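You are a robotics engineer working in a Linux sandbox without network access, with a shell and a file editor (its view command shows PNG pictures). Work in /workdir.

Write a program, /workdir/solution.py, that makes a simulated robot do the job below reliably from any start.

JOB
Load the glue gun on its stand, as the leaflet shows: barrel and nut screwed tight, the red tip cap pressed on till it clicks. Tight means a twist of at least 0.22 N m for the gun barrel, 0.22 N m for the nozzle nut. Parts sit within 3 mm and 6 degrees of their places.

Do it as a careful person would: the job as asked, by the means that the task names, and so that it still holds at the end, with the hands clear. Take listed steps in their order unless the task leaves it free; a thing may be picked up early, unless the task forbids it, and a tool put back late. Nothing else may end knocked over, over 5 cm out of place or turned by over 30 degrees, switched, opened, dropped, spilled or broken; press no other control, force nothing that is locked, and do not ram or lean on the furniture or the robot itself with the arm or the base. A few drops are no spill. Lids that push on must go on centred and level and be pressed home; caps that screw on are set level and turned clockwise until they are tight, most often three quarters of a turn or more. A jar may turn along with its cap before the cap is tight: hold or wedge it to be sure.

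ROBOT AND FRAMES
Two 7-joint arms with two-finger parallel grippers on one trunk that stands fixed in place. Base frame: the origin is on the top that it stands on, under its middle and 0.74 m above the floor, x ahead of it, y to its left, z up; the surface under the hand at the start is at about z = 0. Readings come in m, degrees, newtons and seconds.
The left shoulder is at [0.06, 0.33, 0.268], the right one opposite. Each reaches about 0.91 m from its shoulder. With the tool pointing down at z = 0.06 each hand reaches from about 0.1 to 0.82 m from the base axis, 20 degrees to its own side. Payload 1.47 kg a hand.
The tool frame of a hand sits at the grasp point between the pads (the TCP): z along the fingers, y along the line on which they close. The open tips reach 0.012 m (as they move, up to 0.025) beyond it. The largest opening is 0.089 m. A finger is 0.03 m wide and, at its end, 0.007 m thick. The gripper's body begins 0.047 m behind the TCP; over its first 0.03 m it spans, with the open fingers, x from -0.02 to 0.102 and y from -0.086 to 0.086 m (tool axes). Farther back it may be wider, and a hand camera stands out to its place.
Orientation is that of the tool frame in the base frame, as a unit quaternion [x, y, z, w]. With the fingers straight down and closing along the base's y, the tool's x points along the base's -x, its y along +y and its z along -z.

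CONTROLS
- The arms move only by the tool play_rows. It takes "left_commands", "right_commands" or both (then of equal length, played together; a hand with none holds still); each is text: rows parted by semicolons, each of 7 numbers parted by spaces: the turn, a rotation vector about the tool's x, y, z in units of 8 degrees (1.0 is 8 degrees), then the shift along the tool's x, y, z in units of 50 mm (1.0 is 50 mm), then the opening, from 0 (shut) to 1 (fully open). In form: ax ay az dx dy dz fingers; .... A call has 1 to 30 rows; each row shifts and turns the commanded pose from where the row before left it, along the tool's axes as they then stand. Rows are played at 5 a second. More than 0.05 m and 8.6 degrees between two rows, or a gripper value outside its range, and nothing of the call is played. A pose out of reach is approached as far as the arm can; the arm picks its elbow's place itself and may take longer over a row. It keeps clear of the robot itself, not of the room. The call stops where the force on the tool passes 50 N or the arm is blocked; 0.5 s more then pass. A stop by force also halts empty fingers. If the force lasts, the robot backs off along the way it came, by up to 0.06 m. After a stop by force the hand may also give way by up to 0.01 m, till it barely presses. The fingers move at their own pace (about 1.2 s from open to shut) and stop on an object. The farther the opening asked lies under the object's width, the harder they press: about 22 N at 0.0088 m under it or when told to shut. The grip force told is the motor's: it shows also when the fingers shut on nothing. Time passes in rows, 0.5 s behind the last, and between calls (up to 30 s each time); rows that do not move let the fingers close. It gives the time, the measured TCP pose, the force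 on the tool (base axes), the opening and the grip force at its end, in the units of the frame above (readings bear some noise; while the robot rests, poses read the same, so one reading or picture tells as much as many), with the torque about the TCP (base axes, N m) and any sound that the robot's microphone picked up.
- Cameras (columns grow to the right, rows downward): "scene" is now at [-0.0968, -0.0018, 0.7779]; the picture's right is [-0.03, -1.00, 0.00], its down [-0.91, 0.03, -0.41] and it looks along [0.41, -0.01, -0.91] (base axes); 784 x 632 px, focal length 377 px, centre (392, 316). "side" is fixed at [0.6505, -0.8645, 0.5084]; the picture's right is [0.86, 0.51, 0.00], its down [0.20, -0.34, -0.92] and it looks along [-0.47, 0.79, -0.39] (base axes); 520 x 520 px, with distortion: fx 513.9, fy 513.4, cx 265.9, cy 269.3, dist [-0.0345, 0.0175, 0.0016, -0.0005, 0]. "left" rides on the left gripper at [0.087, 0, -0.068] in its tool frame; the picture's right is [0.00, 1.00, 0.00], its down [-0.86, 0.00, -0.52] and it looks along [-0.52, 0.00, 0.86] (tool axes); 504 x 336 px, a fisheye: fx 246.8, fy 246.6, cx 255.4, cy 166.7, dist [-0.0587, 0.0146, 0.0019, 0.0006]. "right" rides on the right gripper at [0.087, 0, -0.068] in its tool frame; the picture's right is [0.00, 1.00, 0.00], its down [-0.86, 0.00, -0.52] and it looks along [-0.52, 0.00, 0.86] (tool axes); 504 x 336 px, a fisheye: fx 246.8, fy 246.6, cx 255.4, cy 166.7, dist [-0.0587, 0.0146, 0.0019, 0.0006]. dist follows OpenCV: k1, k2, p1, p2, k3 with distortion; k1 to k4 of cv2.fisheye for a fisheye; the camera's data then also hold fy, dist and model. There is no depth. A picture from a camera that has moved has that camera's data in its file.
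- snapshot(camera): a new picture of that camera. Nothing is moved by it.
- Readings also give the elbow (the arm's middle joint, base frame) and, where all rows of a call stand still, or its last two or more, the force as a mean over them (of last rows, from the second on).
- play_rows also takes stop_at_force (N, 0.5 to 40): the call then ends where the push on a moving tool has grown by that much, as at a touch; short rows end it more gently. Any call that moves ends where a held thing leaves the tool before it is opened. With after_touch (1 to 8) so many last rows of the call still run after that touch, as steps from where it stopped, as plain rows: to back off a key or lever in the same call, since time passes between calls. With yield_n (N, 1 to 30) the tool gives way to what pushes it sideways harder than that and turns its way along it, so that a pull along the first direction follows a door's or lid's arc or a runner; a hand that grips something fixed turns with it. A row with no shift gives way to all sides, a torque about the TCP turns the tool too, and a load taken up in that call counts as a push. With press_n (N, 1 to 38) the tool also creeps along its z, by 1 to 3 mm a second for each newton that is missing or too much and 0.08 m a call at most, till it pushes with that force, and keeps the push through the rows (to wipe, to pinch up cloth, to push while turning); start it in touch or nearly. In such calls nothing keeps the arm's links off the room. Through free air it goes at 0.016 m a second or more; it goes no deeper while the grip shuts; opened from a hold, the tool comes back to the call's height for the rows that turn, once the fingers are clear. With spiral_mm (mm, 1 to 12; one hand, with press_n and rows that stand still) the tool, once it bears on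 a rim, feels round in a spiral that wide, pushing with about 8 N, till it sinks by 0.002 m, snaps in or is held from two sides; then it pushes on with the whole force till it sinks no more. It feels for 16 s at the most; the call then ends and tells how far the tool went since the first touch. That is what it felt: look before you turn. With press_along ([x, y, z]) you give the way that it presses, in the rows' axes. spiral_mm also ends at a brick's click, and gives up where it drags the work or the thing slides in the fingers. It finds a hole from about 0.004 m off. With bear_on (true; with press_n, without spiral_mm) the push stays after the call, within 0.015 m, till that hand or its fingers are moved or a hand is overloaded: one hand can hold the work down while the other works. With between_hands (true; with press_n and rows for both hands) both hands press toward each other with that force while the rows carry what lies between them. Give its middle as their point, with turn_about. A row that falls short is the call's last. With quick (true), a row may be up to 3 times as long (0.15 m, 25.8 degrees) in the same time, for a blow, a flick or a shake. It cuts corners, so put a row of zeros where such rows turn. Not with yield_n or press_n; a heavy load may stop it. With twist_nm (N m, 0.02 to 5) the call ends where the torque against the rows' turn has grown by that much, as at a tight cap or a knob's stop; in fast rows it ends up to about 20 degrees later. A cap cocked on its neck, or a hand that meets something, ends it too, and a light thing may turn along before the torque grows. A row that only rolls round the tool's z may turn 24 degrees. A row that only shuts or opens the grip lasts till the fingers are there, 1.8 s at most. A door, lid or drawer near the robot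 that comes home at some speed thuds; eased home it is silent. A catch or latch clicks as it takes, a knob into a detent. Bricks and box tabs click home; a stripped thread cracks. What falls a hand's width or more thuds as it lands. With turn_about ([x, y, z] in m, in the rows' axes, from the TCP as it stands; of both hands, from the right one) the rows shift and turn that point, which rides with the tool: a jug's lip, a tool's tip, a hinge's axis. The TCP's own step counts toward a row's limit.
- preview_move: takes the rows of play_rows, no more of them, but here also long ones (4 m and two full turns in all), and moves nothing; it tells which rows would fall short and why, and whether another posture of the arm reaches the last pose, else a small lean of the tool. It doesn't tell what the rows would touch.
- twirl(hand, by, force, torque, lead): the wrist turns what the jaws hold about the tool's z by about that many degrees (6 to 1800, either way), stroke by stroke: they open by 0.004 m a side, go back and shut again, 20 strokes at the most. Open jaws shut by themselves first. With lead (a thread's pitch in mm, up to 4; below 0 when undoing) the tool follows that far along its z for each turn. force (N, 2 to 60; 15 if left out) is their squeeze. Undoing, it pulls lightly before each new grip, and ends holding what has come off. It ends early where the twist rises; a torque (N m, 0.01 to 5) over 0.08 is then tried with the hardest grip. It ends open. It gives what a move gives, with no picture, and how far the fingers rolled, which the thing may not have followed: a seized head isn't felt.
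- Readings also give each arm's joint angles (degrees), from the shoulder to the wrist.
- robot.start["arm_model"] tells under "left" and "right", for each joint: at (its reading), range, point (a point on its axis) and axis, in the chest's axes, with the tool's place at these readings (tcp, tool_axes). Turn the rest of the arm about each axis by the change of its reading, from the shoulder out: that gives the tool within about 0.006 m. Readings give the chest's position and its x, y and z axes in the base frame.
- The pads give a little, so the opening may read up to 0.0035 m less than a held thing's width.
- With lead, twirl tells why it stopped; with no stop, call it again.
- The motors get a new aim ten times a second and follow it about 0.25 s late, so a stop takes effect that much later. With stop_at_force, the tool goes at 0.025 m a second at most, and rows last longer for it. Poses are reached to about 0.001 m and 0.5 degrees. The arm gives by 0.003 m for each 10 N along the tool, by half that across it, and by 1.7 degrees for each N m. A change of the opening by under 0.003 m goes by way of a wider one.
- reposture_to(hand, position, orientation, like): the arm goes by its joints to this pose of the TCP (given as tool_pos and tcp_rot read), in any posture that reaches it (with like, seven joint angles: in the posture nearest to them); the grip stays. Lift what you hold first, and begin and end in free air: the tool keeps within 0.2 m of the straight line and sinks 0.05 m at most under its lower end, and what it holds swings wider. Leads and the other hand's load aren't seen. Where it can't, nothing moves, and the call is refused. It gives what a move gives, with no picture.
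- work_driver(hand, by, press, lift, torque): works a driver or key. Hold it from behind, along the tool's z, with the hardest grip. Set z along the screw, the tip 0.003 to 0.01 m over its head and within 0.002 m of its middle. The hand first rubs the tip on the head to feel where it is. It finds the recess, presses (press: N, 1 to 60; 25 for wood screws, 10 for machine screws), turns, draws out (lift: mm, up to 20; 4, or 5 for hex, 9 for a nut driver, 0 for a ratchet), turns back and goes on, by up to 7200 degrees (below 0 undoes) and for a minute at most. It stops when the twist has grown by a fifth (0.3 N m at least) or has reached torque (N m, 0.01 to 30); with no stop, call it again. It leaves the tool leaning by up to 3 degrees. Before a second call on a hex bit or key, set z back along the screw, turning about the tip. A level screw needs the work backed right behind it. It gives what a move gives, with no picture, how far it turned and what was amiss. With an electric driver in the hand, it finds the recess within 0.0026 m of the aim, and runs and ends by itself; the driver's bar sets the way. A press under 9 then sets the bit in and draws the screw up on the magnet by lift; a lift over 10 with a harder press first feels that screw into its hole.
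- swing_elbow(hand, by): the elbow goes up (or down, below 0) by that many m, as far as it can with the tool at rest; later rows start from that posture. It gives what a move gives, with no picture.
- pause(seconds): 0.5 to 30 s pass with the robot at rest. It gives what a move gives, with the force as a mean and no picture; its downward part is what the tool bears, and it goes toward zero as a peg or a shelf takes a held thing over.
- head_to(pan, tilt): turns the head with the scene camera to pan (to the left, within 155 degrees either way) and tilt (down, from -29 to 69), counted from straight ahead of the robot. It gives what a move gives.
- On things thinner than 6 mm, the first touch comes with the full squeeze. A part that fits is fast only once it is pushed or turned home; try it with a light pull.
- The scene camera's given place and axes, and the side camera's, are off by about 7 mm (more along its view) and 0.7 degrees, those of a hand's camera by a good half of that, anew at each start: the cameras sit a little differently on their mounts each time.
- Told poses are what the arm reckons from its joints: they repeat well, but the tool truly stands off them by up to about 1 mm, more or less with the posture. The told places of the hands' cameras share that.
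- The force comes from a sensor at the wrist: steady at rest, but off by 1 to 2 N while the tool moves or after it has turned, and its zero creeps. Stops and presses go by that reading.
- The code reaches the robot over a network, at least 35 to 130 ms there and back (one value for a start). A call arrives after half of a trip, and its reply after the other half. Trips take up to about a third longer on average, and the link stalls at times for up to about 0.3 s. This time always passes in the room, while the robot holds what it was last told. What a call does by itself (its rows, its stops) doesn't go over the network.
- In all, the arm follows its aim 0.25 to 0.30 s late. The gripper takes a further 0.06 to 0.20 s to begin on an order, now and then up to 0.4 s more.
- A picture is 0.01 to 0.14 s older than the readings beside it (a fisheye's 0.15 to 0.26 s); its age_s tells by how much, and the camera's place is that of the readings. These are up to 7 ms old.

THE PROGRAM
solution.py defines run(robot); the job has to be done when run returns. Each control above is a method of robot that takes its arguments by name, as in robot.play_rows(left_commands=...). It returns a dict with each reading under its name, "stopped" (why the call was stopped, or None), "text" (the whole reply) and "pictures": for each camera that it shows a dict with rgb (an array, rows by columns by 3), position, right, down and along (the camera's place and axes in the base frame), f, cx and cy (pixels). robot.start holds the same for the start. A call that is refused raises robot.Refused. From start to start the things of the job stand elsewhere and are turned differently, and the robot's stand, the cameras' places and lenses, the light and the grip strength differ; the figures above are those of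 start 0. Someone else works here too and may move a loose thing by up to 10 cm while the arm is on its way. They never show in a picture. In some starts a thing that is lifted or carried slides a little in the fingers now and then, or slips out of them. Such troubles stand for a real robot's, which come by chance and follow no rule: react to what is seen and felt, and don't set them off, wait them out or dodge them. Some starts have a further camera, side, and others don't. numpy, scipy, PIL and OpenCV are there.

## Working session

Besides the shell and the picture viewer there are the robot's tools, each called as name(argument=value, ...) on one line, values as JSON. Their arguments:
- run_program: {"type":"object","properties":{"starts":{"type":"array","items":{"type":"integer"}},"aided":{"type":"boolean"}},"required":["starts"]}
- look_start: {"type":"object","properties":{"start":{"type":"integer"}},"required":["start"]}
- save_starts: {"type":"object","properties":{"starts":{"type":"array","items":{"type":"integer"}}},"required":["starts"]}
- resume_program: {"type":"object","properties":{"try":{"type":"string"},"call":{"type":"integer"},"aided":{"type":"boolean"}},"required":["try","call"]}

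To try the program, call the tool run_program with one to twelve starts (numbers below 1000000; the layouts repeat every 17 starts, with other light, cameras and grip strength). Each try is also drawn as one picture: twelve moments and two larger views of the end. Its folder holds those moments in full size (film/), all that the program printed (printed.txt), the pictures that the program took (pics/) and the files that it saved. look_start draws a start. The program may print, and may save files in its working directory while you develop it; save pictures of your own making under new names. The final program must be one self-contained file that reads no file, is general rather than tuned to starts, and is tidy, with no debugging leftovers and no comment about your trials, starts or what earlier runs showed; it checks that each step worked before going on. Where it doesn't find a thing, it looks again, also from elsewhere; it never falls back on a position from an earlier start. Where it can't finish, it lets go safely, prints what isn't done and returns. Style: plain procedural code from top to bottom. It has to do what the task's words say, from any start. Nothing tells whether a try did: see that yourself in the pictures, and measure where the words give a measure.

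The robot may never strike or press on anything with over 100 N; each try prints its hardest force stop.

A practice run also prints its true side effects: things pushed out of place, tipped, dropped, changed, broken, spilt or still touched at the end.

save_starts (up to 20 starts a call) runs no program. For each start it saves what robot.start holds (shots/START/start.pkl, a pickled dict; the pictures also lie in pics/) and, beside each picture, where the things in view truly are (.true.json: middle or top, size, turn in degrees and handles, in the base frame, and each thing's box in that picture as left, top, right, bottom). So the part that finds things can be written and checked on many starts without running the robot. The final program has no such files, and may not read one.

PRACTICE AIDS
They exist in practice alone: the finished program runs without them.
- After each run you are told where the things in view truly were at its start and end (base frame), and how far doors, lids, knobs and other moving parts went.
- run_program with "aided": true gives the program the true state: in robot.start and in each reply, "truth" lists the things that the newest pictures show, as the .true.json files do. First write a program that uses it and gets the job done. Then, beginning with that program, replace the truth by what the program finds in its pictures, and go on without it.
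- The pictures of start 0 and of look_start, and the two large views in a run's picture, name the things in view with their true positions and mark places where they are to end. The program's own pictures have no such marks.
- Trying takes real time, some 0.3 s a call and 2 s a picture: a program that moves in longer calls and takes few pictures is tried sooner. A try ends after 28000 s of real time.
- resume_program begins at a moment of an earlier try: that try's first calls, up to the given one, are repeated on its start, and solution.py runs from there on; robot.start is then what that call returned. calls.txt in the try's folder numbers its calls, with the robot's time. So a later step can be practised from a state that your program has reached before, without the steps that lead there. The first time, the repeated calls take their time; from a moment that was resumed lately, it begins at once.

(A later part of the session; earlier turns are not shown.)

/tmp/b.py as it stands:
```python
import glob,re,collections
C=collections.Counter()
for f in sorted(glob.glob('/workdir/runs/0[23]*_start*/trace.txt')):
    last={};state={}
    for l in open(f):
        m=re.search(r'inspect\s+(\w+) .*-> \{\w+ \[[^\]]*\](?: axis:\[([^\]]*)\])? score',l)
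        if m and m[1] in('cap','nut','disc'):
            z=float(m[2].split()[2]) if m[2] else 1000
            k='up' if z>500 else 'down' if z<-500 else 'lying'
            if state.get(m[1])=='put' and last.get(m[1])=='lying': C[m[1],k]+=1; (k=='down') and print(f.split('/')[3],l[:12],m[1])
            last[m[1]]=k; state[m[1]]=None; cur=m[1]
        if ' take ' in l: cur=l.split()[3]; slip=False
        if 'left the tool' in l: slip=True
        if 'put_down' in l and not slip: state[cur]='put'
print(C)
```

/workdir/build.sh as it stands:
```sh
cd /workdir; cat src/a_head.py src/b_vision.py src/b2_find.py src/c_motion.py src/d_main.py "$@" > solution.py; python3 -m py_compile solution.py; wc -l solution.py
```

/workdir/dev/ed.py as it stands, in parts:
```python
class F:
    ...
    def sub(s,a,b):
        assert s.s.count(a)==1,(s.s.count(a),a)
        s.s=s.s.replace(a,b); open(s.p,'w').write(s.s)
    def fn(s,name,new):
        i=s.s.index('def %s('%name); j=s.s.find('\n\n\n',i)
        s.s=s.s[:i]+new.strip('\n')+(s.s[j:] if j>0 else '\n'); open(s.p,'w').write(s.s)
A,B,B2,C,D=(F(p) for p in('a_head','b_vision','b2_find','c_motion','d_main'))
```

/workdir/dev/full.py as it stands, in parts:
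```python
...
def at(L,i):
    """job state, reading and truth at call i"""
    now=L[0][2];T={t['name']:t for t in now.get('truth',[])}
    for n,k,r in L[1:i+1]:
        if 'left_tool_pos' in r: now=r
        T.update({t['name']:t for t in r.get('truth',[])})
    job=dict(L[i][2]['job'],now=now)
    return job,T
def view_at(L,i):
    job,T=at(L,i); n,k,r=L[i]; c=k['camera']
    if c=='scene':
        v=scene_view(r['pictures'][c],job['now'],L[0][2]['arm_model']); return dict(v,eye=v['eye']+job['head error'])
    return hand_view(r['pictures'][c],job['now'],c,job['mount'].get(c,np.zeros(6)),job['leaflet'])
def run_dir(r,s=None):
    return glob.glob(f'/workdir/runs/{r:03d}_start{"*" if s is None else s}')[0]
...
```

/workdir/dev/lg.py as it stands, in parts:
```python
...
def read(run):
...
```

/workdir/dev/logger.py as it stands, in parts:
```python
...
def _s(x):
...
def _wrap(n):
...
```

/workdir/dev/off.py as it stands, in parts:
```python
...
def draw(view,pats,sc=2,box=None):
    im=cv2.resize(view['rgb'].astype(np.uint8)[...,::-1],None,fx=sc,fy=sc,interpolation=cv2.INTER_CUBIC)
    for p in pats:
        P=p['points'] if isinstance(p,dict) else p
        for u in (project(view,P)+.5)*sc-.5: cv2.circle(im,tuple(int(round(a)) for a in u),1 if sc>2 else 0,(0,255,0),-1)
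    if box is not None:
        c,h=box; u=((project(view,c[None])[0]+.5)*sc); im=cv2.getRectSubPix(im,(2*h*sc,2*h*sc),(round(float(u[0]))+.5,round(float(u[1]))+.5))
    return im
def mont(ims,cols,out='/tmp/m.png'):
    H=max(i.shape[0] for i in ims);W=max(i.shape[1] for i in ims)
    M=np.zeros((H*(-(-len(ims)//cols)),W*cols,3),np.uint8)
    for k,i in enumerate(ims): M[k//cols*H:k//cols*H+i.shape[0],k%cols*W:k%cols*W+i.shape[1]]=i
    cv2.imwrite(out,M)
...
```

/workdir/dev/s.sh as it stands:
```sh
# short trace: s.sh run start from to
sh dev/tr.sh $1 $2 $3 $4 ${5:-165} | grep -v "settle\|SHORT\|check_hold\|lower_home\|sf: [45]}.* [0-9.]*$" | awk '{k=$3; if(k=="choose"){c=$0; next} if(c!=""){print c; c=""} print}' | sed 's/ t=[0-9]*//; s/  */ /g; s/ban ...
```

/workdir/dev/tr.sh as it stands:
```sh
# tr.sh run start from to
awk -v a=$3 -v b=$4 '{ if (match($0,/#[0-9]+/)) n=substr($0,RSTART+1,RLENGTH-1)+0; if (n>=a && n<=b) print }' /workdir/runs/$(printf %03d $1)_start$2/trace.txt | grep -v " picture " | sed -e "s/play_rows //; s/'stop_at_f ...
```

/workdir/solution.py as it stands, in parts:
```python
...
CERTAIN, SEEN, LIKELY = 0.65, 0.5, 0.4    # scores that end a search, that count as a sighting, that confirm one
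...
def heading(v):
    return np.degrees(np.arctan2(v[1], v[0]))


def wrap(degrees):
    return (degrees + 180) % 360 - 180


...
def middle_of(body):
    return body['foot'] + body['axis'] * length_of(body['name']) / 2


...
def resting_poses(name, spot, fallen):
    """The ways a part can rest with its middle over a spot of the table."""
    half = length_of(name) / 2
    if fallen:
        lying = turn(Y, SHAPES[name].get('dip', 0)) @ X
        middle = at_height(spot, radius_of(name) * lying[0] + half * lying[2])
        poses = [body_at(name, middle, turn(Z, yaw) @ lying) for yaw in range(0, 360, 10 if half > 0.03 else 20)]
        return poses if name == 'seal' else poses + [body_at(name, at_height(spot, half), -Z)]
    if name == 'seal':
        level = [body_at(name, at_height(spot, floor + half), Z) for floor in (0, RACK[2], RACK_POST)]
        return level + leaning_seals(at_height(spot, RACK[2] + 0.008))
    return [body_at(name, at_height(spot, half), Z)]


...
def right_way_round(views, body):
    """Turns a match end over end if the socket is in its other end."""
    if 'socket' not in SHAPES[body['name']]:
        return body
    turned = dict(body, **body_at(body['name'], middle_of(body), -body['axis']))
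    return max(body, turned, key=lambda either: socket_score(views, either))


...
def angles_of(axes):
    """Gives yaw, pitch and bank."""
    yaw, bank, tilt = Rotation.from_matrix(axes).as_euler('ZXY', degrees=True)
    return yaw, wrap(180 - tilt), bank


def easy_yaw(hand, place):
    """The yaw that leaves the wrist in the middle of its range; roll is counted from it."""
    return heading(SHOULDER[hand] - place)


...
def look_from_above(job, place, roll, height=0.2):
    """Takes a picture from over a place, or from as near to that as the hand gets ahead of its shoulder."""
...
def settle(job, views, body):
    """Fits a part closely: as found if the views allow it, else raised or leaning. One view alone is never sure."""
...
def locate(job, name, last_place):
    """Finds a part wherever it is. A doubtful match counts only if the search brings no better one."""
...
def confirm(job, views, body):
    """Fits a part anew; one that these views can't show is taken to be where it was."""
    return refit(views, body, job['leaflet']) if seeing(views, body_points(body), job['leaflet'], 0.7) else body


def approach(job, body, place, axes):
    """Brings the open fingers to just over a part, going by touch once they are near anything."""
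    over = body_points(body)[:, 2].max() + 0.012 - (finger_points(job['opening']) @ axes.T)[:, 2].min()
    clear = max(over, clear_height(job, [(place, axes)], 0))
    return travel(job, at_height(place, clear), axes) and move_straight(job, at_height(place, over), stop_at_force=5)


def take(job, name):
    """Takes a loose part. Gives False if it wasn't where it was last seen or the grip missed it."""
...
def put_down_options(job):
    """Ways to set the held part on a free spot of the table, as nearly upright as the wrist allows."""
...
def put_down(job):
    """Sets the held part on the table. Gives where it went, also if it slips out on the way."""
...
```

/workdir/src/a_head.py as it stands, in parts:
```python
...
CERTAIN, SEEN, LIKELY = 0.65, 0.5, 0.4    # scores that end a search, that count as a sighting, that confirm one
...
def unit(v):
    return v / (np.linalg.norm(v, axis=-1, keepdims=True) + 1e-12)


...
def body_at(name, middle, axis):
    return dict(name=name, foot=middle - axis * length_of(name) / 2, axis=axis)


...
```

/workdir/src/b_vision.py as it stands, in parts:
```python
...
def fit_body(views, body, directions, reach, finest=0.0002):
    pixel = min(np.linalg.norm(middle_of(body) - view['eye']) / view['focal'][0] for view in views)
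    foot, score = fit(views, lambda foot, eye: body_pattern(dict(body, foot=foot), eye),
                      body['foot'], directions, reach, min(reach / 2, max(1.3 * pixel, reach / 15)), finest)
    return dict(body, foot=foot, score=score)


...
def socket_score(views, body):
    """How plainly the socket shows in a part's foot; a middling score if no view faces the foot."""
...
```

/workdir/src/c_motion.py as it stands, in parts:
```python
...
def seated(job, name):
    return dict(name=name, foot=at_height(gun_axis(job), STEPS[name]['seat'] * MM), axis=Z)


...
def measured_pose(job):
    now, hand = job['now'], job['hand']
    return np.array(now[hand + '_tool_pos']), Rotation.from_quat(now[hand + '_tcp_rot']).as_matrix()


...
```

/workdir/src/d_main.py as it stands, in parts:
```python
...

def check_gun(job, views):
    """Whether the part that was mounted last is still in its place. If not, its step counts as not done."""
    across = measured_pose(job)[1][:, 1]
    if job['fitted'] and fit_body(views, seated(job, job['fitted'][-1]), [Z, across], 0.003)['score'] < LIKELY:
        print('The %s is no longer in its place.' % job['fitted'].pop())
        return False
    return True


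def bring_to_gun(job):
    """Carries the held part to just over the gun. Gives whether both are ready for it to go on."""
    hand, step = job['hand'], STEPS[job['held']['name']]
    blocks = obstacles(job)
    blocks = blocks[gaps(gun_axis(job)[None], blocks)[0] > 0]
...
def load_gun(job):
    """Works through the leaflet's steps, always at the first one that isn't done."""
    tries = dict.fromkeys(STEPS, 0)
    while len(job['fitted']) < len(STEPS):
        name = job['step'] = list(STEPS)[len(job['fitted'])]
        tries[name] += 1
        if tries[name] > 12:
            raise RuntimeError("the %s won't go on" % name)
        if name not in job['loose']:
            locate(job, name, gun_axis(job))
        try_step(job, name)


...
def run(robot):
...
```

View /tmp/m.png

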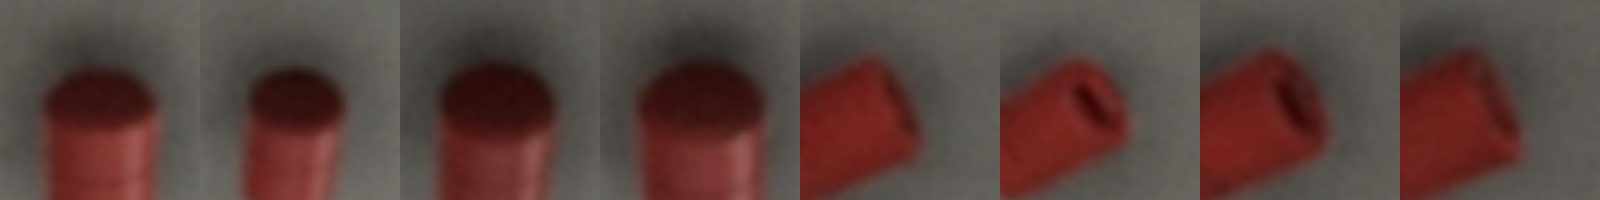

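```bash
cd /workdir && cat > /tmp/e.py <<'EOF'
exec(open('/workdir/dev/ed.py').read())
D.sub('''    if name == 'seal':
        settled = settle(job, [look_from_above(job, middle_of(body), side, 0.07) for side in (-80, 80)], body)
        body = settled if settled['score'] > SEEN else body
    job['loose'][name] = body
''','''    body = job['loose'][name] = look_closer(job, body)
''')
D.sub('''def approach(job, body, place, axes):''','''def look_closer(job, body):
    """Makes out from low down what can't be told from above: how the seal leans, which end of a lying cap is open."""
    if body['name'] == 'seal':
        settled = settle(job, [look_from_above(job, middle_of(body), side, 0.07) for side in (-80, 80)], body)
        return settled if settled['score'] > SEEN else body
    if body['name'] == 'cap' and abs(body['axis'][2]) < 0.5:
        views = []
        for way in (body['axis'], -body['axis']):
            roll = np.clip(wrap(heading(way) - easy_yaw(job['hand'], body['foot'])), -130, 130)
            views.append(look_from_above(job, middle_of(body) - 0.04 * way, roll, 0.06))
        near = confirm(job, views, body)
        return right_way_round(views, near) if near['score'] > SEEN else body
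    return body


def approach(job, body, place, axes):''')
EOF
cat dev/ed.py; python3 /tmp/e.py; cat > dev/capend.py <<'EOF'


def load_gun(job):
    job['step']='cap'
    rng=np.random.default_rng(int(abs(job['robot'].start['pictures']['scene']['rgb'][::7,::7].sum())))
    base=rng.uniform(-150,-60)
    def stand_up():
        for _ in range(6):
            if job['loose']['cap']['axis'][2]>0.9: return
            place=middle_of(job['loose']['cap'])
            if take(job,'cap'): place=put_down(job)
            locate(job,'cap',place)
    for k in range(3):
        stand_up()
        place=middle_of(job['loose']['cap'])
        if take(job,'cap'):
            global next_pitch
            keep=next_pitch; next_pitch=lambda held:(-55,0)
            options=put_down_options(job); next_pitch=keep
            for o in options: o['cost']+=abs(wrap(angles_of(o['axes'])[0]-easy_yaw(o['hand'],o['place'])-base-100*k))/5
            global put_down_options
            keep=put_down_options; put_down_options=lambda job:options
            place=put_down(job); put_down_options=keep
        locate(job,'cap',place)
    stand_up()
_wrap('look_closer')
EOF
sed -i 's/^            global next_pitch$//; s/^            global put_down_options$//; s/^    job\[.step.\]=.cap.$/    global next_pitch, put_down_options\n&/' dev/capend.py; sh build.sh dev/logger.py dev/capend.py; python3 -c "import ast;compile(open('solution.py').read(),'s','exec')"; awk 'length>120' src/*.py
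```

```text
class F:
    def __init__(s,p): s.p='/workdir/src/'+p+'.py'; s.s=open(s.p).read()
    def sub(s,a,b):
        assert s.s.count(a)==1,(s.s.count(a),a)
        s.s=s.s.replace(a,b); open(s.p,'w').write(s.s)
    def fn(s,name,new):
        i=s.s.index('def %s('%name); j=s.s.find('\n\n\n',i)
        s.s=s.s[:i]+new.strip('\n')+(s.s[j:] if j>0 else '\n'); open(s.p,'w').write(s.s)
A,B,B2,C,D=(F(p) for p in('a_head','b_vision','b2_find','c_motion','d_main'))
1625 solution.py
```

```bash
cd /workdir && cat dev/t_prev.py; OMP_NUM_THREADS=1 timeout 550 python3 dev/t_prev.py 32 | tail -30; sh dev/s.sh 32 203 95 150 | grep -v "picture\|swing\|locate" | cut -c1-170
```

```text
import sys
_a=sys.argv[1:]; sys.argv=sys.argv[:1]
exec(open('/workdir/dev/full.py').read())
def one(run):
    L=read(run); out=[]
    for i,(n,k,r) in enumerate(L):
        if n=='snapshot' and r['job'].get('held') and r['job']['fitted']:
            job,T=at(L,i); b=held_body(job)
            if from_gun(job,b['foot'])<0.004 and b['foot'][2]>STEPS[b['name']]['over']*MM+0.015:
                v=view_at(L,i); prev=job['fitted'][-1]
                f=fit_body([v],seated(job,prev),[Z,measured_pose(job)[1][:,1]],0.003)
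                out.append((prev,round(float(f['score']),2),run[-12:].replace('_start','.'),i,draw(v,[body_pattern(f,v['eye'])],2,(middle_of(f),70))))
    return out
from multiprocessing import Pool
with Pool(2) as P: R=sum(P.map(one,sorted(sum([glob.glob('/workdir/runs/%03d_*'%int(a)) for a in _a],[]))),[])
ims=[]
for n in list(STEPS)[:-1]:
    r=sorted([x for x in R if x[0]==n],key=lambda x:x[1]); print(n,len(r),[x[1:4] for x in r[:3]],[x[1] for x in r[3::4]]); ims+=[r[0][4],r[1][4]]
mont(ims[::2]+ims[1::2],6)
disc 12 [(0.43, '032.196', 74), (0.44, '032.211', 147), (0.56, '032.201', 181)] [0.56, 0.63, 0.73]
cartridge 13 [(0.33, '032.203', 121), (0.61, '032.200', 104), (0.64, '032.211', 167)] [0.66, 0.68, 0.73]
barrel 12 [(0.87, '032.203', 210), (0.89, '032.201', 239), (0.91, '032.198', 256)] [0.91, 0.95, 1.08]
seal 12 [(0.62, '032.211', 218), (0.63, '032.201', 317), (0.64, '032.197', 172)] [0.64, 0.66, 0.7]
nozzle 12 [(0.64, '032.201', 338), (0.73, '032.200', 176), (0.73, '032.203', 282)] [0.76, 0.8, 0.84]
nut 11 [(0.87, '032.203', 307), (0.87, '032.211', 264), (0.88, '032.201', 390)] [0.88, 0.93]
 #95 {sf: 3} [251 37 80] F [-0.1, 0.1, 0] w 0.052 27 15 (right hand): TOUCH
#97 put_down -> [247 30 49]
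#106 inspect barrel [247 30 49] -> {barrel [247 30 0] score:0.915} cpu 15
#111 choose -> <right [247 30 82] roll -13 pitch 0 cost 0 room 102 w51 p7>
#118 take barrel -> True | held {barrel [0 0 82] axis:[-1 -0 -1000] score:0.9452}
#119 choose -> <right [218 -180 124] roll 0 pitch 0 cost 0 room 73 >
#121 check_gun -> False
#122 choose -> <right [249 31 104] roll 0 pitch 0 cost 2 room 99 >
 #124 {sf: 3} [248 32 107] F [-0.2, -0.1, 0] w 0.0516 28 13 (right hand): TOUCH
#126 put_down -> [247 30 54]
#135 inspect barrel [247 30 54] -> {barrel [246 31 0] score:0.9377} cpu 13
#146 inspect cartridge [218 -179 0] -> {cartridge [218 -179 51] score:1.147} cpu 47
```

View /tmp/m.png

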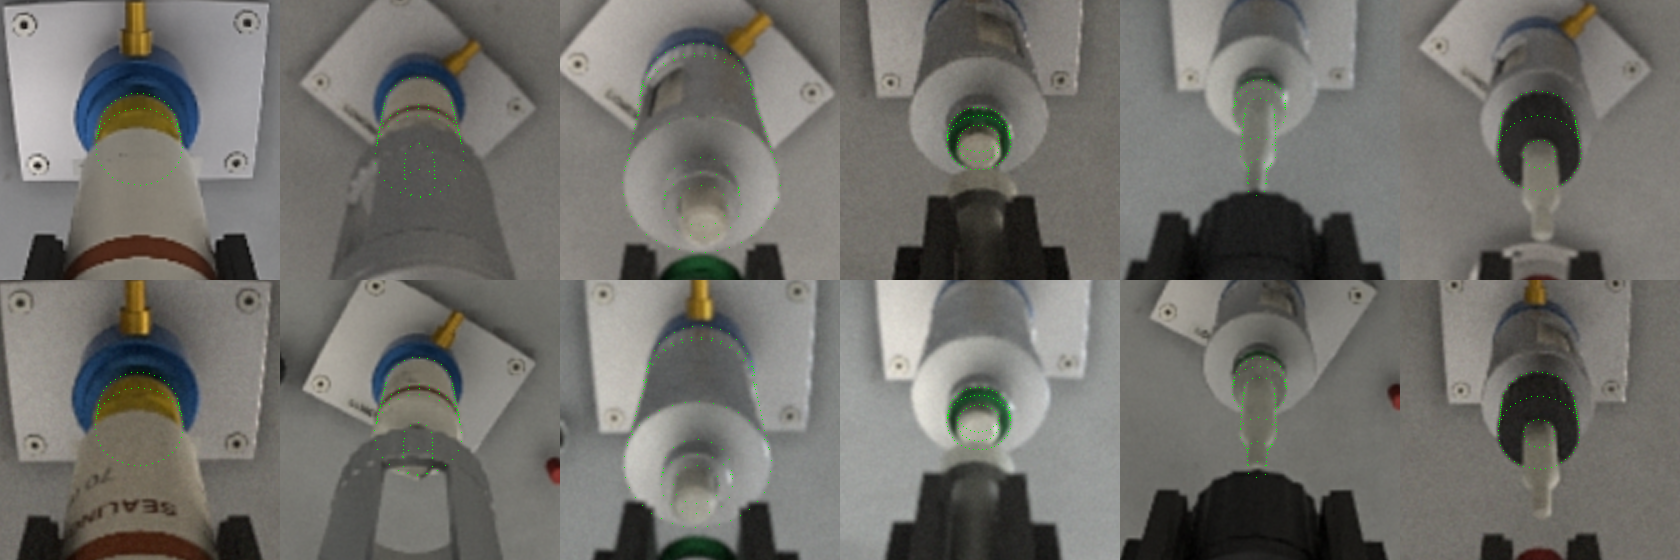

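```bash
cd /workdir && sh dev/s.sh 32 203 75 94 | grep -v "picture\|swing\|locate" | cut -c1-170;  sh dev/s.sh 32 203 146 215 | grep -v "picture\|swing\|locate" | cut -c1-170; grep check_hold runs/032_start203/trace.txt | cut -c1-200
```

```text
 #75 {sf: 3} [218 -179 144] F [-0.1, 0.0, -0] w 0.04 27.5
 #76 {sf: 3} [218 -179 122] F [0.4, 0.0, 0] w 0.04 27 25 (right hand): TOUCH
#79 height_on_gun cartridge -> -0.001519
#79 do_step cartridge ->
#80 choose -> <right [70 -155 80] roll -27 pitch 25 cost 9 room 37 w51 p7>
#85 choose -> <right [70 -155 80] roll -27 pitch 25 cost 9 room 37 w51 p7>
#92 take barrel -> True | held {barrel [26 0 76] axis:[-425 -0 -904] score:0.655} cpu 10
#146 inspect cartridge [218 -179 0] -> {cartridge [218 -179 51] score:1.147} cpu 47
#148 choose -> <right [218 -179 122] roll -4 pitch 0 cost 0 room 67 w39 p7>
#153 choose -> <right [219 -179 122] roll -4 pitch 0 cost 0 room 67 w39 p7>
#160 take cartridge -> True | held {cartridge [-0 0 70] axis:[-0 0 -1000] score:1.088}
 #161 {sf: 3} [219 -179 121] F [-0.9, 0.1, 0] w 0.04 26.6
#164 height_on_gun cartridge -> -0.001364
#164 do_step cartridge ->
#169 choose -> <right [247 30 82] roll -13 pitch 0 cost 0 room 102 w51 p7>
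#176 take barrel -> True | held {barrel [0 0 82] axis:[1 0 -1000] score:0.9322} cpu 10
#177 choose -> <right [217 -180 123] roll -0 pitch 0 cost 0 room 73 >
 #180 {sf: 3} [216 -179 239] F [0.2, 0.0, -1] w 0.052 28.0
 #181 {sf: 3} [217 -179 131] F [-0.3, -0.4, -1] w 0.052 27 29 (right hand): TOUCH
 #182 twirl {'hand': 'right', 'by': 900, 'force': 20, 'torque': 0.3, 'lead': 2} [217 -180 126] F [-0.5, -0.2, 0] w 0.0652 0 None 900 
 #183 twirl {'hand': 'right', 'by': 900, 'force': 20, 'torque': 0.3, 'lead': 2} [218 -180 124] F [-0.4, -0.2, 0] w 0.066 0 the twist at the wrist 
 #184 twirl {'hand': 'right', 'by': 60, 'force': 20, 'torque': 0.4, 'lead': 2} [218 -180 124] F [-0.3, -0.2, 0] w 0.0648 0 the twist at the wrist 
#184 screw_tight -> True
#187 height_on_gun barrel -> -0.0009028
#187 do_step barrel ->
#189 choose -> <right [298 -353 50] roll 86 pitch 0 cost 5 room 21 w21 p7>
#200 choose -> <right [298 -352 50] roll 85 pitch 0 cost 5 room 20 w21 p7>
#207 take seal -> True | held {seal [-0 0 25] axis:[1 0 -1000] score:0.7512} cpu 14
#208 choose -> <right [218 -180 167] roll 0 pitch 0 cost 0 room 94 >
 #211 {sf: 3} [217 -180 184] F [-0.1, 0.0, -0] w 0.0216 27.7
 #212 {sf: 3} [218 -180 177] F [0.1, 0.0, -0] w 0.0216 28 11 (right hand): TOUCH
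 #213 {'press_n': 3, 'spiral_mm': 4} [216 -179 167] F [1.3, 0.0, 0] w 0.0216 28 10 (right hand): it sank and bears again, or is held from two sid
#54 t=106 check_hold  -> True | held {disc [0.2 -0.0 26.3] axis:[-3.7 0.0 -1000.0] score:1.317} cpu 0
#74 t=140 check_hold  -> True | held {cartridge [0.4 -0.0 70.6] axis:[-2.8 0.0 -1000.0] score:1.044} cpu 0
#121 t=237 check_hold  -> True | held {barrel [-1.3 -0.0 103.7] axis:[-1.8 0.0 -1000.0] score:0.6852} cpu 0
#179 t=371 check_hold  -> True | held {barrel [0.8 0.0 82.3] axis:[1.0 0.0 -1000.0] score:0.9322} cpu 0
#210 t=530 check_hold  -> True | held {seal [-0.3 0.0 25.8] axis:[1.8 0.0 -1000.0] score:0.7512} cpu 0
#232 t=570 check_hold  -> True | held {nozzle [-6.0 -0.0 43.0] axis:[1.4 0.0 -1000.0] score:0.374} cpu 0
#282 t=676 check_hold  -> True | held {nut [0.0 0.0 29.7] axis:[0.0 0.0 -1000.0] score:1.496} cpu 0
#307 t=832 check_hold  -> True | held {cap [-1.2 0.0 27.7] axis:[0.0 -0.0 -1000.0] score:0.7133} cpu 0
```

```bash
cd /workdir && cat > /tmp/e.py <<'EOF'
exec(open('/workdir/dev/ed.py').read())
D.fn('check_gun','''
def check_gun(job, views):
    """Whether the part that was mounted last is still in its place. If not, its step counts as not done.

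    The cartridge and the barrel hide half of what is under them.
    """
    across = measured_pose(job)[1][:, 1]
    needed = LIKELY / 2 if job['step'] in ('cartridge', 'barrel') else LIKELY
    if job['fitted'] and fit_body(views, seated(job, job['fitted'][-1]), [Z, across], 0.003)['score'] < needed:
        print('The %s is no longer in its place.' % job['fitted'].pop())
        return False
    return True
''')
D.sub("if tries[name] > 12:","if tries[name] > 20:")
EOF
python3 /tmp/e.py; sh build.sh dev/logger.py dev/capend.py
```

```text
1629 solution.py
```

run_program(starts=[213,214,215,216,217,218], aided=true)

```text
start 213: the program ran to its end; ended at 463 s after 235 calls; force stops 0; side effects: none; picture: runs/034_start213/film.png
truly, at the start (base frame, m): pusher disc middle [0.419, -0.078, 0.009], turned -8.0 degrees; short glue cartridge middle [0.198, 0.029, 0.051], turned 78.0 degrees; neck seal middle [0.499, -0.219, 0.015], turned -66.0 degrees; bead nozzle middle [0.491, -0.283, 0.034], turned -80.0 degrees; gun barrel middle [0.327, -0.009, 0.05], turned 6.0 degrees; nozzle nut middle [0.41, -0.234, 0.015], turned -96.0 degrees; tip cap middle [0.217, -0.045, 0.01], turned 180.0 degrees; leaflet middle [0.502, 0.102, 0.133], turned -47.0 degrees
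truly, at the end (base frame, m): pusher disc middle [0.419, -0.078, 0.009], turned -8.0 degrees; short glue cartridge middle [0.198, 0.029, 0.051], turned 78.0 degrees; neck seal middle [0.499, -0.219, 0.015], turned -66.0 degrees; bead nozzle middle [0.491, -0.283, 0.034], turned -80.0 degrees; gun barrel middle [0.327, -0.009, 0.05], turned 6.0 degrees; nozzle nut middle [0.41, -0.234, 0.015], turned -96.0 degrees; tip cap middle [0.342, -0.326, 0.01], turned 136.0 degrees
The glue gun is loaded.

start 214: the program ran to its end; ended at 585 s after 307 calls; force stops 0; side effects: none; picture: runs/034_start214/film.png
truly, at the start (base frame, m): pusher disc middle [0.134, -0.03, 0.009], turned -20.0 degrees; short glue cartridge middle [0.219, 0.049, 0.051], turned -73.0 degrees; neck seal middle [0.46, -0.18, 0.027], turned -45.0 degrees; bead nozzle middle [0.24, -0.248, 0.034], turned -43.0 degrees; gun barrel middle [0.358, 0.01, 0.05], turned 91.0 degrees; nozzle nut middle [0.599, -0.29, 0.015], turned -115.0 degrees; tip cap middle [0.389, -0.139, 0.01], turned -16.0 degrees; leaflet middle [0.51, 0.092, 0.133], turned -42.0 degrees
truly, at the end (base frame, m): pusher disc middle [0.134, -0.03, 0.009], turned -20.0 degrees; short glue cartridge middle [0.219, 0.049, 0.051], turned -73.0 degrees; neck seal middle [0.46, -0.18, 0.027], turned -45.0 degrees; bead nozzle middle [0.24, -0.248, 0.034], turned -43.0 degrees; gun barrel middle [0.358, 0.01, 0.05], turned 91.0 degrees; nozzle nut middle [0.599, -0.29, 0.015], turned -115.0 degrees; tip cap middle [0.372, -0.325, 0.01], turned -135.0 degrees
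The glue gun is loaded.

start 215: the program ran to its end; ended at 770 s after 417 calls; force stops 0; side effects: none; picture: runs/034_start215/film.png
truly, at the start (base frame, m): pusher disc middle [0.408, -0.109, 0.009], turned -109.0 degrees; short glue cartridge middle [0.345, 0.044, 0.051], turned 19.0 degrees; neck seal middle [0.482, -0.211, 0.015], turned -48.0 degrees; bead nozzle middle [0.523, -0.117, 0.034], turned -135.0 degrees; gun barrel middle [0.218, 0.045, 0.05], turned -89.0 degrees; nozzle nut middle [0.119, -0.011, 0.015], turned -174.0 degrees; tip cap middle [0.353, -0.27, 0.01], turned -149.0 degrees; leaflet middle [0.5, 0.104, 0.133], turned -45.0 degrees
truly, at the end (base frame, m): pusher disc middle [0.408, -0.109, 0.009], turned -109.0 degrees; short glue cartridge middle [0.345, 0.044, 0.051], turned 19.0 degrees; neck seal middle [0.482, -0.211, 0.015], turned -48.0 degrees; bead nozzle middle [0.523, -0.117, 0.034], turned -135.0 degrees; gun barrel middle [0.218, 0.045, 0.05], turned -89.0 degrees; nozzle nut middle [0.119, -0.011, 0.015], turned -174.0 degrees; tip cap middle [0.372, -0.325, 0.01], turned -74.0 degrees
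The cap slipped out of the fingers.
The cap slipped out of the fingers.
The cap slipped out of the fingers.
The glue gun is loaded.

start 216: the program ran to its end; ended at 428 s after 238 calls; force stops 0; side effects: none; picture: runs/034_start216/film.png
truly, at the start (base frame, m): pusher disc middle [0.606, 0.271, 0.009], turned -53.0 degrees; short glue cartridge middle [0.366, 0.269, 0.051], turned -133.0 degrees; neck seal middle [0.245, -0.035, 0.027], turned -135.0 degrees; bead nozzle middle [0.33, -0.039, 0.034], turned -38.0 degrees; gun barrel middle [0.481, 0.216, 0.05], turned -101.0 degrees; nozzle nut middle [0.232, 0.03, 0.015], turned -64.0 degrees; tip cap middle [0.175, 0.237, 0.01], turned -6.0 degrees; leaflet middle [0.562, -0.014, 0.133], turned -133.0 degrees
truly, at the end (base frame, m): pusher disc middle [0.606, 0.271, 0.009], turned -53.0 degrees; short glue cartridge middle [0.366, 0.269, 0.051], turned -133.0 degrees; neck seal middle [0.243, -0.036, 0.029], turned -137.0 degrees; bead nozzle middle [0.33, -0.039, 0.034], turned -38.0 degrees; gun barrel middle [0.481, 0.216, 0.05], turned -101.0 degrees; nozzle nut middle [0.232, 0.03, 0.015], turned -64.0 degrees; tip cap middle [0.455, 0.109, 0.007], turned 120.0 degrees
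Stopped: it found no way there; nothing moved. Not done: disc, cartridge, barrel, seal, nozzle, nut, cap.

start 217: the program ran to its end; ended at 466 s after 231 calls; force stops 0; side effects: none; picture: runs/034_start217/film.png
truly, at the start (base frame, m): pusher disc middle [0.391, 0.085, 0.009], turned 49.0 degrees; short glue cartridge middle [0.379, -0.073, 0.051], turned -90.0 degrees; neck seal middle [0.398, -0.352, 0.027], turned -90.0 degrees; bead nozzle middle [0.317, -0.45, 0.034], turned 173.0 degrees; gun barrel middle [0.456, -0.096, 0.05], turned 137.0 degrees; nozzle nut middle [0.267, -0.083, 0.015], turned 60.0 degrees; tip cap middle [0.309, -0.305, 0.01], turned 125.0 degrees; leaflet middle [0.622, -0.158, 0.133], turned -90.0 degrees
truly, at the end (base frame, m): pusher disc middle [0.391, 0.085, 0.009], turned 49.0 degrees; short glue cartridge middle [0.379, -0.073, 0.051], turned -90.0 degrees; neck seal middle [0.398, -0.352, 0.027], turned -90.0 degrees; bead nozzle middle [0.317, -0.45, 0.034], turned 173.0 degrees; gun barrel middle [0.456, -0.096, 0.05], turned 137.0 degrees; nozzle nut middle [0.267, -0.083, 0.015], turned 60.0 degrees; tip cap middle [0.199, 0.029, 0.01], turned -65.0 degrees
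The glue gun is loaded.

start 218: the program ran to its end; ended at 588 s after 316 calls; force stops 0; side effects: none; picture: runs/034_start218/film.png
truly, at the start (base frame, m): pusher disc middle [0.156, 0.197, 0.009], turned -159.0 degrees; short glue cartridge middle [0.189, -0.229, 0.051], turned 45.0 degrees; neck seal middle [0.471, -0.196, 0.015], turned -52.0 degrees; bead nozzle middle [0.156, -0.066, 0.008], turned 56.0 degrees; gun barrel middle [0.21, 0.029, 0.05], turned -44.0 degrees; nozzle nut middle [0.402, -0.075, 0.015], turned -90.0 degrees; tip cap middle [0.47, -0.286, 0.01], turned -109.0 degrees; leaflet middle [0.506, 0.086, 0.133], turned -46.0 degrees
truly, at the end (base frame, m): pusher disc middle [0.156, 0.197, 0.009], turned -159.0 degrees; short glue cartridge middle [0.189, -0.229, 0.051], turned 45.0 degrees; neck seal middle [0.471, -0.196, 0.015], turned -52.0 degrees; bead nozzle middle [0.156, -0.066, 0.008], turned 56.0 degrees; gun barrel middle [0.21, 0.029, 0.05], turned -44.0 degrees; nozzle nut middle [0.402, -0.076, 0.015], turned -90.0 degrees; tip cap middle [0.34, -0.325, 0.01], turned -164.0 degrees
The glue gun is loaded.
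```

```bash
cd /workdir && sed -i 's#0\[23\]\*_start#034_start#' /tmp/b.py; python3 /tmp/b.py; cat > dev/t_sock.py <<'EOF'
import re
exec(open('/workdir/dev/full.py').read())
def one(run):
    L=read(run); out=[]
    for l in open(run+'/trace.txt'):
        if 'look_closer' in l and 'axis' in l:
            i=int(l.split()[0][1:]); job,T=at(L,i+1); b=job['loose']['cap']
            if abs(b['axis'][2])>.5: continue
            V=[view_at(L,j) for j in [j for j in range(i-20,i+1) if L[j][0]=='snapshot'][-2:]]
            t=dict(b,**body_at('cap',middle_of(b),-b['axis']))
            V.sort(key=lambda v:-unit(b['foot']-v['eye'])@b['axis'])
            print(run[-3:],i,*['facing %.2f z %.0f score %.2f |'%(unit(e['foot']-v['eye'])@e['axis'],v['tcp'][2]*1000,socket_score(V,e)) for v,e in zip(V,(b,t))])
            out+=[draw(v,[],4,(e['foot'],18)) for v,e in zip(V,(b,t))]
    return out
from multiprocessing import Pool
with Pool(1) as P: mont(sum(P.map(one,sorted(glob.glob('/workdir/runs/%03d_*'%int(sys.argv[1])))),[]),10)
EOF
OMP_NUM_THREADS=1 python3 dev/t_sock.py 34; sh dev/s.sh 34 216 190 240 | cut -c1-200; tail -5 runs/034_start216/calls.txt | cut -c1-300
```

```text
Counter({('cap', 'up'): 17, ('cap', 'lying'): 2})
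213 78 facing 0.69 z 60 score 1.19 | facing 0.67 z 62 score 0.50 |
213 144 facing 0.68 z 59 score 1.02 | facing 0.67 z 61 score 0.69 |
213 207 facing 0.68 z 60 score 1.35 | facing 0.68 z 61 score 0.53 |
214 77 facing 0.70 z 59 score 0.04 | facing 0.68 z 60 score 0.07 |
214 119 facing 0.59 z 102 score 1.27 | facing 0.57 z 82 score 0.61 |
214 154 facing 0.70 z 59 score 1.27 | facing 0.69 z 61 score 0.57 |
214 215 facing 0.70 z 59 score 1.12 | facing 0.67 z 61 score 0.42 |
214 280 facing 0.70 z 60 score 1.48 | facing 0.69 z 61 score 0.49 |
215 75 facing 0.70 z 60 score 1.26 | facing 0.70 z 60 score 0.46 |
215 109 facing 0.61 z 60 score 1.25 | facing 0.70 z 60 score 0.52 |
215 141 facing 0.70 z 60 score 1.49 | facing 0.70 z 60 score 0.51 |
215 203 facing 0.70 z 61 score 1.53 | facing 0.68 z 60 score 0.53 |
215 250 facing 0.70 z 60 score 1.16 | facing 0.44 z 84 score 0.61 |
215 285 facing 0.70 z 61 score 0.04 | facing 0.70 z 59 score 0.06 |
215 320 facing 0.69 z 60 score 1.17 | facing 0.70 z 59 score 0.44 |
215 387 facing 0.70 z 60 score 1.55 | facing 0.70 z 60 score 0.46 |
216 77 facing 0.50 z 142 score 0.98 | facing 0.70 z 60 score 0.45 |
216 143 facing 0.65 z 82 score 1.31 | facing 0.28 z 60 score 0.69 |
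216 207 facing 0.53 z 133 score 1.07 | facing 0.71 z 60 score 0.60 |
217 76 facing 0.50 z 142 score 1.04 | facing 0.71 z 63 score 0.45 |
217 144 facing 0.62 z 93 score 1.28 | facing 0.70 z 59 score 0.47 |
217 206 facing 0.68 z 71 score 1.39 | facing 0.71 z 60 score 0.29 |
218 110 facing 0.69 z 60 score 0.49 | facing 0.70 z 60 score 0.37 |
218 169 facing 0.70 z 59 score 1.32 | facing 0.54 z 60 score 0.42 |
218 208 facing 0.70 z 59 score 1.44 | facing 0.18 z 61 score 0.50 |
218 285 facing 0.69 z 60 score 1.35 | facing 0.69 z 60 score 0.45 |
 #191 swing_elbow {'hand': 'left', 'by': 0.1} [460 112 160] F [0.5, 1.5, 0] w 0.0888 0 None OUT OF REACH
#197 inspect cap [460 112 15] -> {cap [463 113 6] axis:[-857 -515 -0] score:0.9468}
#197 locate cap [460 112 15] ->
#198 choose -> <left [441 100 25] roll 62 pitch -65 cost 18 room 5 w13 p16.8>
#207 look_closer {cap [463 112 6] axis:[-870 -492 0] score:1.007} -> {cap [463 113 6] axis:[-857 -515 0] score:1.055}
 #208 swing_elbow {'hand': 'left', 'by': 0.1} [420 88 59] F [0.6, 2.2, 1] w 0.0888 0 None OUT OF REACH
#209 choose -> <left [441 99 25] roll 62 pitch -65 cost 18 room 5 w13 p16.8>
#217 take cap -> False | held
 #218 swing_elbow {'hand': 'left', 'by': 0.1} [440 93 69] F [0.0, 0.3, 0] w 0.0612 0 None OUT OF REACH
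 #223 swing_elbow {'hand': 'left', 'by': 0.1} [454 107 159] F [0.5, 0.9, 0] w 0.0888 0 None OUT OF REACH
 #227 swing_elbow {'hand': 'left', 'by': 0.1} [456 107 160] F [0.7, 0.6, 0] w 0.0888 0 None OUT OF REACH
#230 inspect cap [455 108 6] -> {cap [463 114 6] axis:[-857 -515 -0] score:0.8984}
#230 locate cap [455 108 6] ->
 #231 swing_elbow {'hand': 'left', 'by': 0.1} [455 107 159] F [0.7, 1.1, 0] w 0.0888 0 None OUT OF REACH
 #235 swing_elbow {'hand': 'left', 'by': 0.1} [310 142 361] F [0.7, 0.5, 0] w 0.0888 0 None OUT OF REACH
233 415.8 s preview_move
234 420.2 s play_rows
235 421.6 s swing_elbow
236 422.6 s play_rows
237 428.2 s reposture_to
```

View /tmp/m.png

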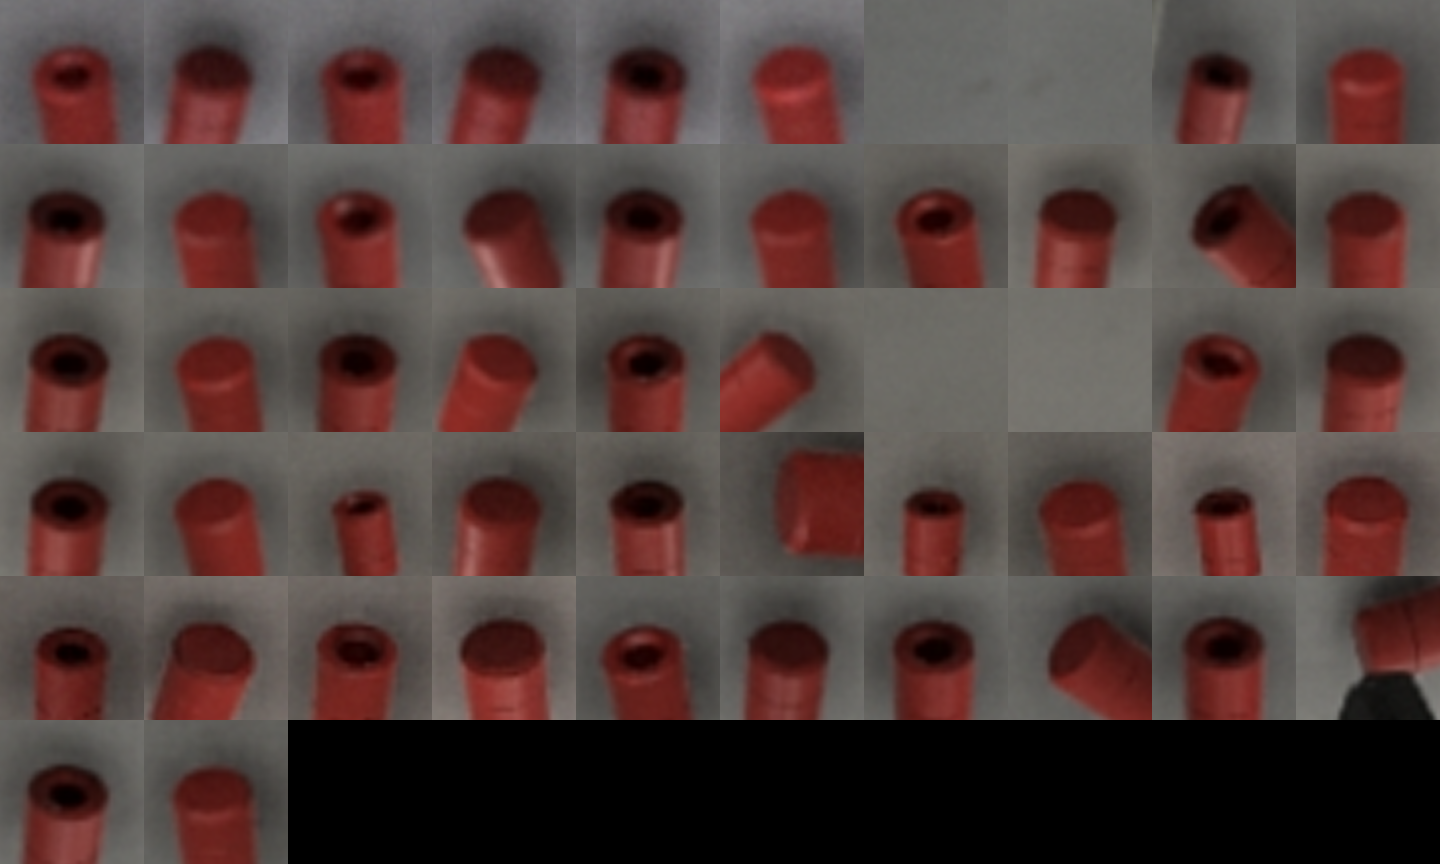

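```bash
cd /workdir && grep -n "^ *#2[0-3][0-9]" runs/034_start216/trace.txt | grep -v "settle\|picture" | cut -c1-260 | tail -22; cat > /tmp/a.py <<'EOF'
exec(open('/workdir/dev/full.py').read())
L=read(run_dir(34,216))
for i in list(range(209,218))+list(range(229,len(L))):
    n,k,r=L[i]
    if 'left_tool_pos' in r: print(i,n,r['left_tool_pos'],r['left_joint angles'],r['left_elbow'],r['left_wrist_force'],r['stopped'])
    else: print(i,n,r['text'][:80])
job,T=at(L,213)
print(_s(job['rack']),_s(job['stand']),_s(job['leaflet']))
print(L[0][2]['arm_model']['left']['joints'] if 'joints' in L[0][2]['arm_model']['left'] else L[0][2]['arm_model']['left'])
EOF
OMP_NUM_THREADS=1 python3 /tmp/a.py; ls runs/034_start216/film
```

```text
151:#207 t=373 look_closer  {cap [463.9 112.7 6.6] axis:[-870.4 -492.4 0.0] score:1.007} -> {cap [463.9 113.0 6.6] axis:[-857.2 -515.0 0.0] score:1.055}  cpu 0
152:    #208 t=376 swing_elbow {'hand': 'left', 'by': 0.1} [420.5 88.6 59.6] F [0.6, 2.2, 1.1] w 0.0888 0.0 None   OUT OF REACH
153:#209 t=376 choose  -> <left [441.0 99.0 25.0] roll 62 pitch -65 bank -0 cost 18.1 room 5 w13.6 p16.8>  cpu 0
154:    #212 t=387 play_rows {'stop_at_force': 5} [440.7 98.8 48.8] F [0.1, -0.2, 0.2] w 0.0472 0.1 None   
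156:    #215 t=390 play_rows {'stop_at_force': 5} [439.9 92.0 38.3] F [0.1, 0.0, 0.1] w 0.0472 0.1 stopped in row 1 (left hand): the arm was blocked (forearm on something outside); the comm   
157:#217 t=392 take  cap -> False | held None cpu 4
158:    #218 t=393 swing_elbow {'hand': 'left', 'by': 0.1} [440.4 93.4 69.2] F [0.0, 0.3, 0.0] w 0.0612 0.2 None   OUT OF REACH
159:    #219 left hand would fall short: row 13, 14, 15, 16 (row 13: joint 6, 7 at its end (1 is at the shoulder); short by 0.001 m and 5.0 degrees; another posture of the arm reaches
161:    #223 t=401 swing_elbow {'hand': 'left', 'by': 0.1} [454.5 107.8 159.3] F [0.5, 0.9, 0.8] w 0.0888 0.0 None   OUT OF REACH
163:    #227 t=405 swing_elbow {'hand': 'left', 'by': 0.1} [456.5 107.5 160.2] F [0.7, 0.6, 0.5] w 0.0888 0.1 None   OUT OF REACH
168:#230 t=408 inspect  cap [455.6 108.2 6.6] -> {cap [463.1 114.0 6.6] axis:[-857.2 -515.0 -0.0] score:0.8984}  cpu 5
169:#230 t=408 locate  cap [455.6 108.2 6.6] -> None  cpu 5
170:    #231 t=416 swing_elbow {'hand': 'left', 'by': 0.1} [455.0 107.9 159.6] F [0.7, 1.1, 0.8] w 0.0888 0.0 None   OUT OF REACH
171:    #232 left hand would fall short: row 8, 9, 10, 11, 12, 13, 14 (row 8: joint 1, 6 at its end (1 is at the shoulder); short by 0.002 m and 9.0 degrees; another posture of the ar
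172:    #233 left hand would fall short: row 4, 5, 6 (row 4: joint 1, 6 at its end (1 is at the shoulder); short by 0.005 m and 16.0 degrees; another posture of the arm reaches the la
173:    #235 t=422 swing_elbow {'hand': 'left', 'by': 0.1} [310.7 142.7 361.0] F [0.7, 0.5, 0.6] w 0.0888 0.1 None   OUT OF REACH
209 preview_move every row is in reach
210 play_rows [0.4381, 0.097, 0.1406] [131.9, 48.6, -78.6, 137.7, 153.1, -5.0, -84.0] [-0.0528, 0.1269, 0.4539] [0.2, -0.1, 0.0] None
211 play_rows [0.4418, 0.099, 0.0692] [104.9, 65.2, -47.7, 109.8, 147.4, -39.4, -47.4] [0.0248, 0.0489, 0.3591] [0.0, 0.0, -0.4] None
212 play_rows [0.4407, 0.0988, 0.0488] [103.0, 66.9, -44.2, 109.0, 144.7, -39.5, -42.6] [0.032, 0.045, 0.3479] [0.1, -0.2, 0.2] None
213 snapshot taken
214 play_rows [0.4395, 0.0998, 0.049] [103.3, 66.8, -44.2, 109.3, 144.7, -39.4, -42.4] [0.03, 0.0451, 0.3489] [0.1, -0.2, 0.0] None
215 play_rows [0.4399, 0.092, 0.0383] [102.1, 67.5, -42.1, 108.0, 142.7, -39.7, -39.0] [0.035, 0.0431, 0.344] [0.1, 0.0, 0.1] stopped in row 1 (left hand): the arm was blocked (forearm on something outside); the commanded pose is now the measured one
216 play_rows [0.4395, 0.0925, 0.0382] [102.2, 67.4, -42.2, 108.2, 142.7, -39.5, -38.9] [0.0341, 0.0441, 0.345] [0.1, 0.1, 0.0] None
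217 play_rows [0.4402, 0.093, 0.0695] [102.6, 62.3, -43.4, 110.4, 140.7, -41.2, -40.8] [0.0348, 0.052, 0.37] [0.0, 0.1, -0.2] None
229 play_rows [0.4548, 0.1078, 0.1594] [170.9, -43.6, -116.9, 91.4, 139.4, -70.7, -47.8] [0.2839, 0.3189, 0.4638] [0.5, 0.9, 0.8] None
230 snapshot taken
231 swing_elbow [0.455, 0.1079, 0.1596] [173.6, -40.6, -122.7, 90.8, 144.0, -68.8, -51.4] [0.276, 0.3098, 0.4721] [0.7, 1.1, 0.8] None
232 preview_move left hand would fall short: row 8, 9, 10, 11, 12, 13, 14 (row 8: joint 1, 6 at i
233 preview_move left hand would fall short: row 4, 5, 6 (row 4: joint 1, 6 at its end (1 is at t
234 play_rows [0.3109, 0.1424, 0.3611] [142.7, -37.3, -66.1, 101.1, 146.3, -94.8, -138.8] [0.217, 0.389, 0.5139] [0.8, 0.7, 0.4] None
235 swing_elbow [0.3107, 0.1427, 0.361] [117.6, -9.8, -70.8, 98.0, 170.8, -85.3, -169.4] [0.1191, 0.3358, 0.5599] [0.7, 0.5, 0.6] None
236 play_rows [0.3094, 0.1427, 0.3594] [119.4, -11.2, -71.0, 98.5, 169.5, -85.2, -167.6] [0.1229, 0.3409, 0.5591] [0.6, 0.4, 0.6] None
237 reposture_to [0.2395, 0.3302, 0.5499] [2.4, -36.4, -0.9, 91.0, -0.6, 125.3, -88.8] [-0.0711, 0.3358, 0.5349] [0.8, 1.1, 0.8] None
{[225.2 -55.5 0.0] yaw:-135 score:0.719} {[309.9 142.2 0.0] yaw:224.9} {[492.7 47.9 0.0] yaw:-133.5 score:0.2188}
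{'at': [-38.09, -37.18, 14.79, 126.88, 8.89, 89.34, 153.72], 'range': [[-175.0, 175.0], [-116.0, 118.0], [-175.0, 175.0], [-3.0, 181.0], [-175.0, 175.0], [-95.0, 178.0], [-175.0, 175.0]], 'point': [[0.06, 0.33, 0.0], [0.06, 0.33, 0.0], [-0.0794, 0.2208, 0.2335], [-0.0393, 0.2352, 0.2642], [0.2738, 0.3766, 0.337], [0.2738, 0.3766, 0.337], [0.342, 0.4103, 0.2401]], 'axis': [[0.0, 0.0, -1.0], [-0.617, 0.787, 0.0], [0.4756, 0.3728, -0.7967], [-0.4364, 0.8864, 0.1543], [-0.8964, -0.4432, 0.0107], [-0.4432, 0.8964, -0.0002], [-0.0009, -0.0002, 1.0]], 'slides': [False, False, False, False, False, False, False], 'tcp': [0.3421, 0.4103, 0.0903], 'tool_axes': [[-1.0, -0.0005, -0.0009], [-0.0005, 1.0, 0.0002], [0.0009, 0.0002, -1.0]]}
00_0s.png
01_16s.png
02_42s.png
03_86s.png
04_102s.png
05_125s.png
06_167s.png
07_208s.png
08_248s.png
09_297s.png
10_373s.png
11_428s.png
```

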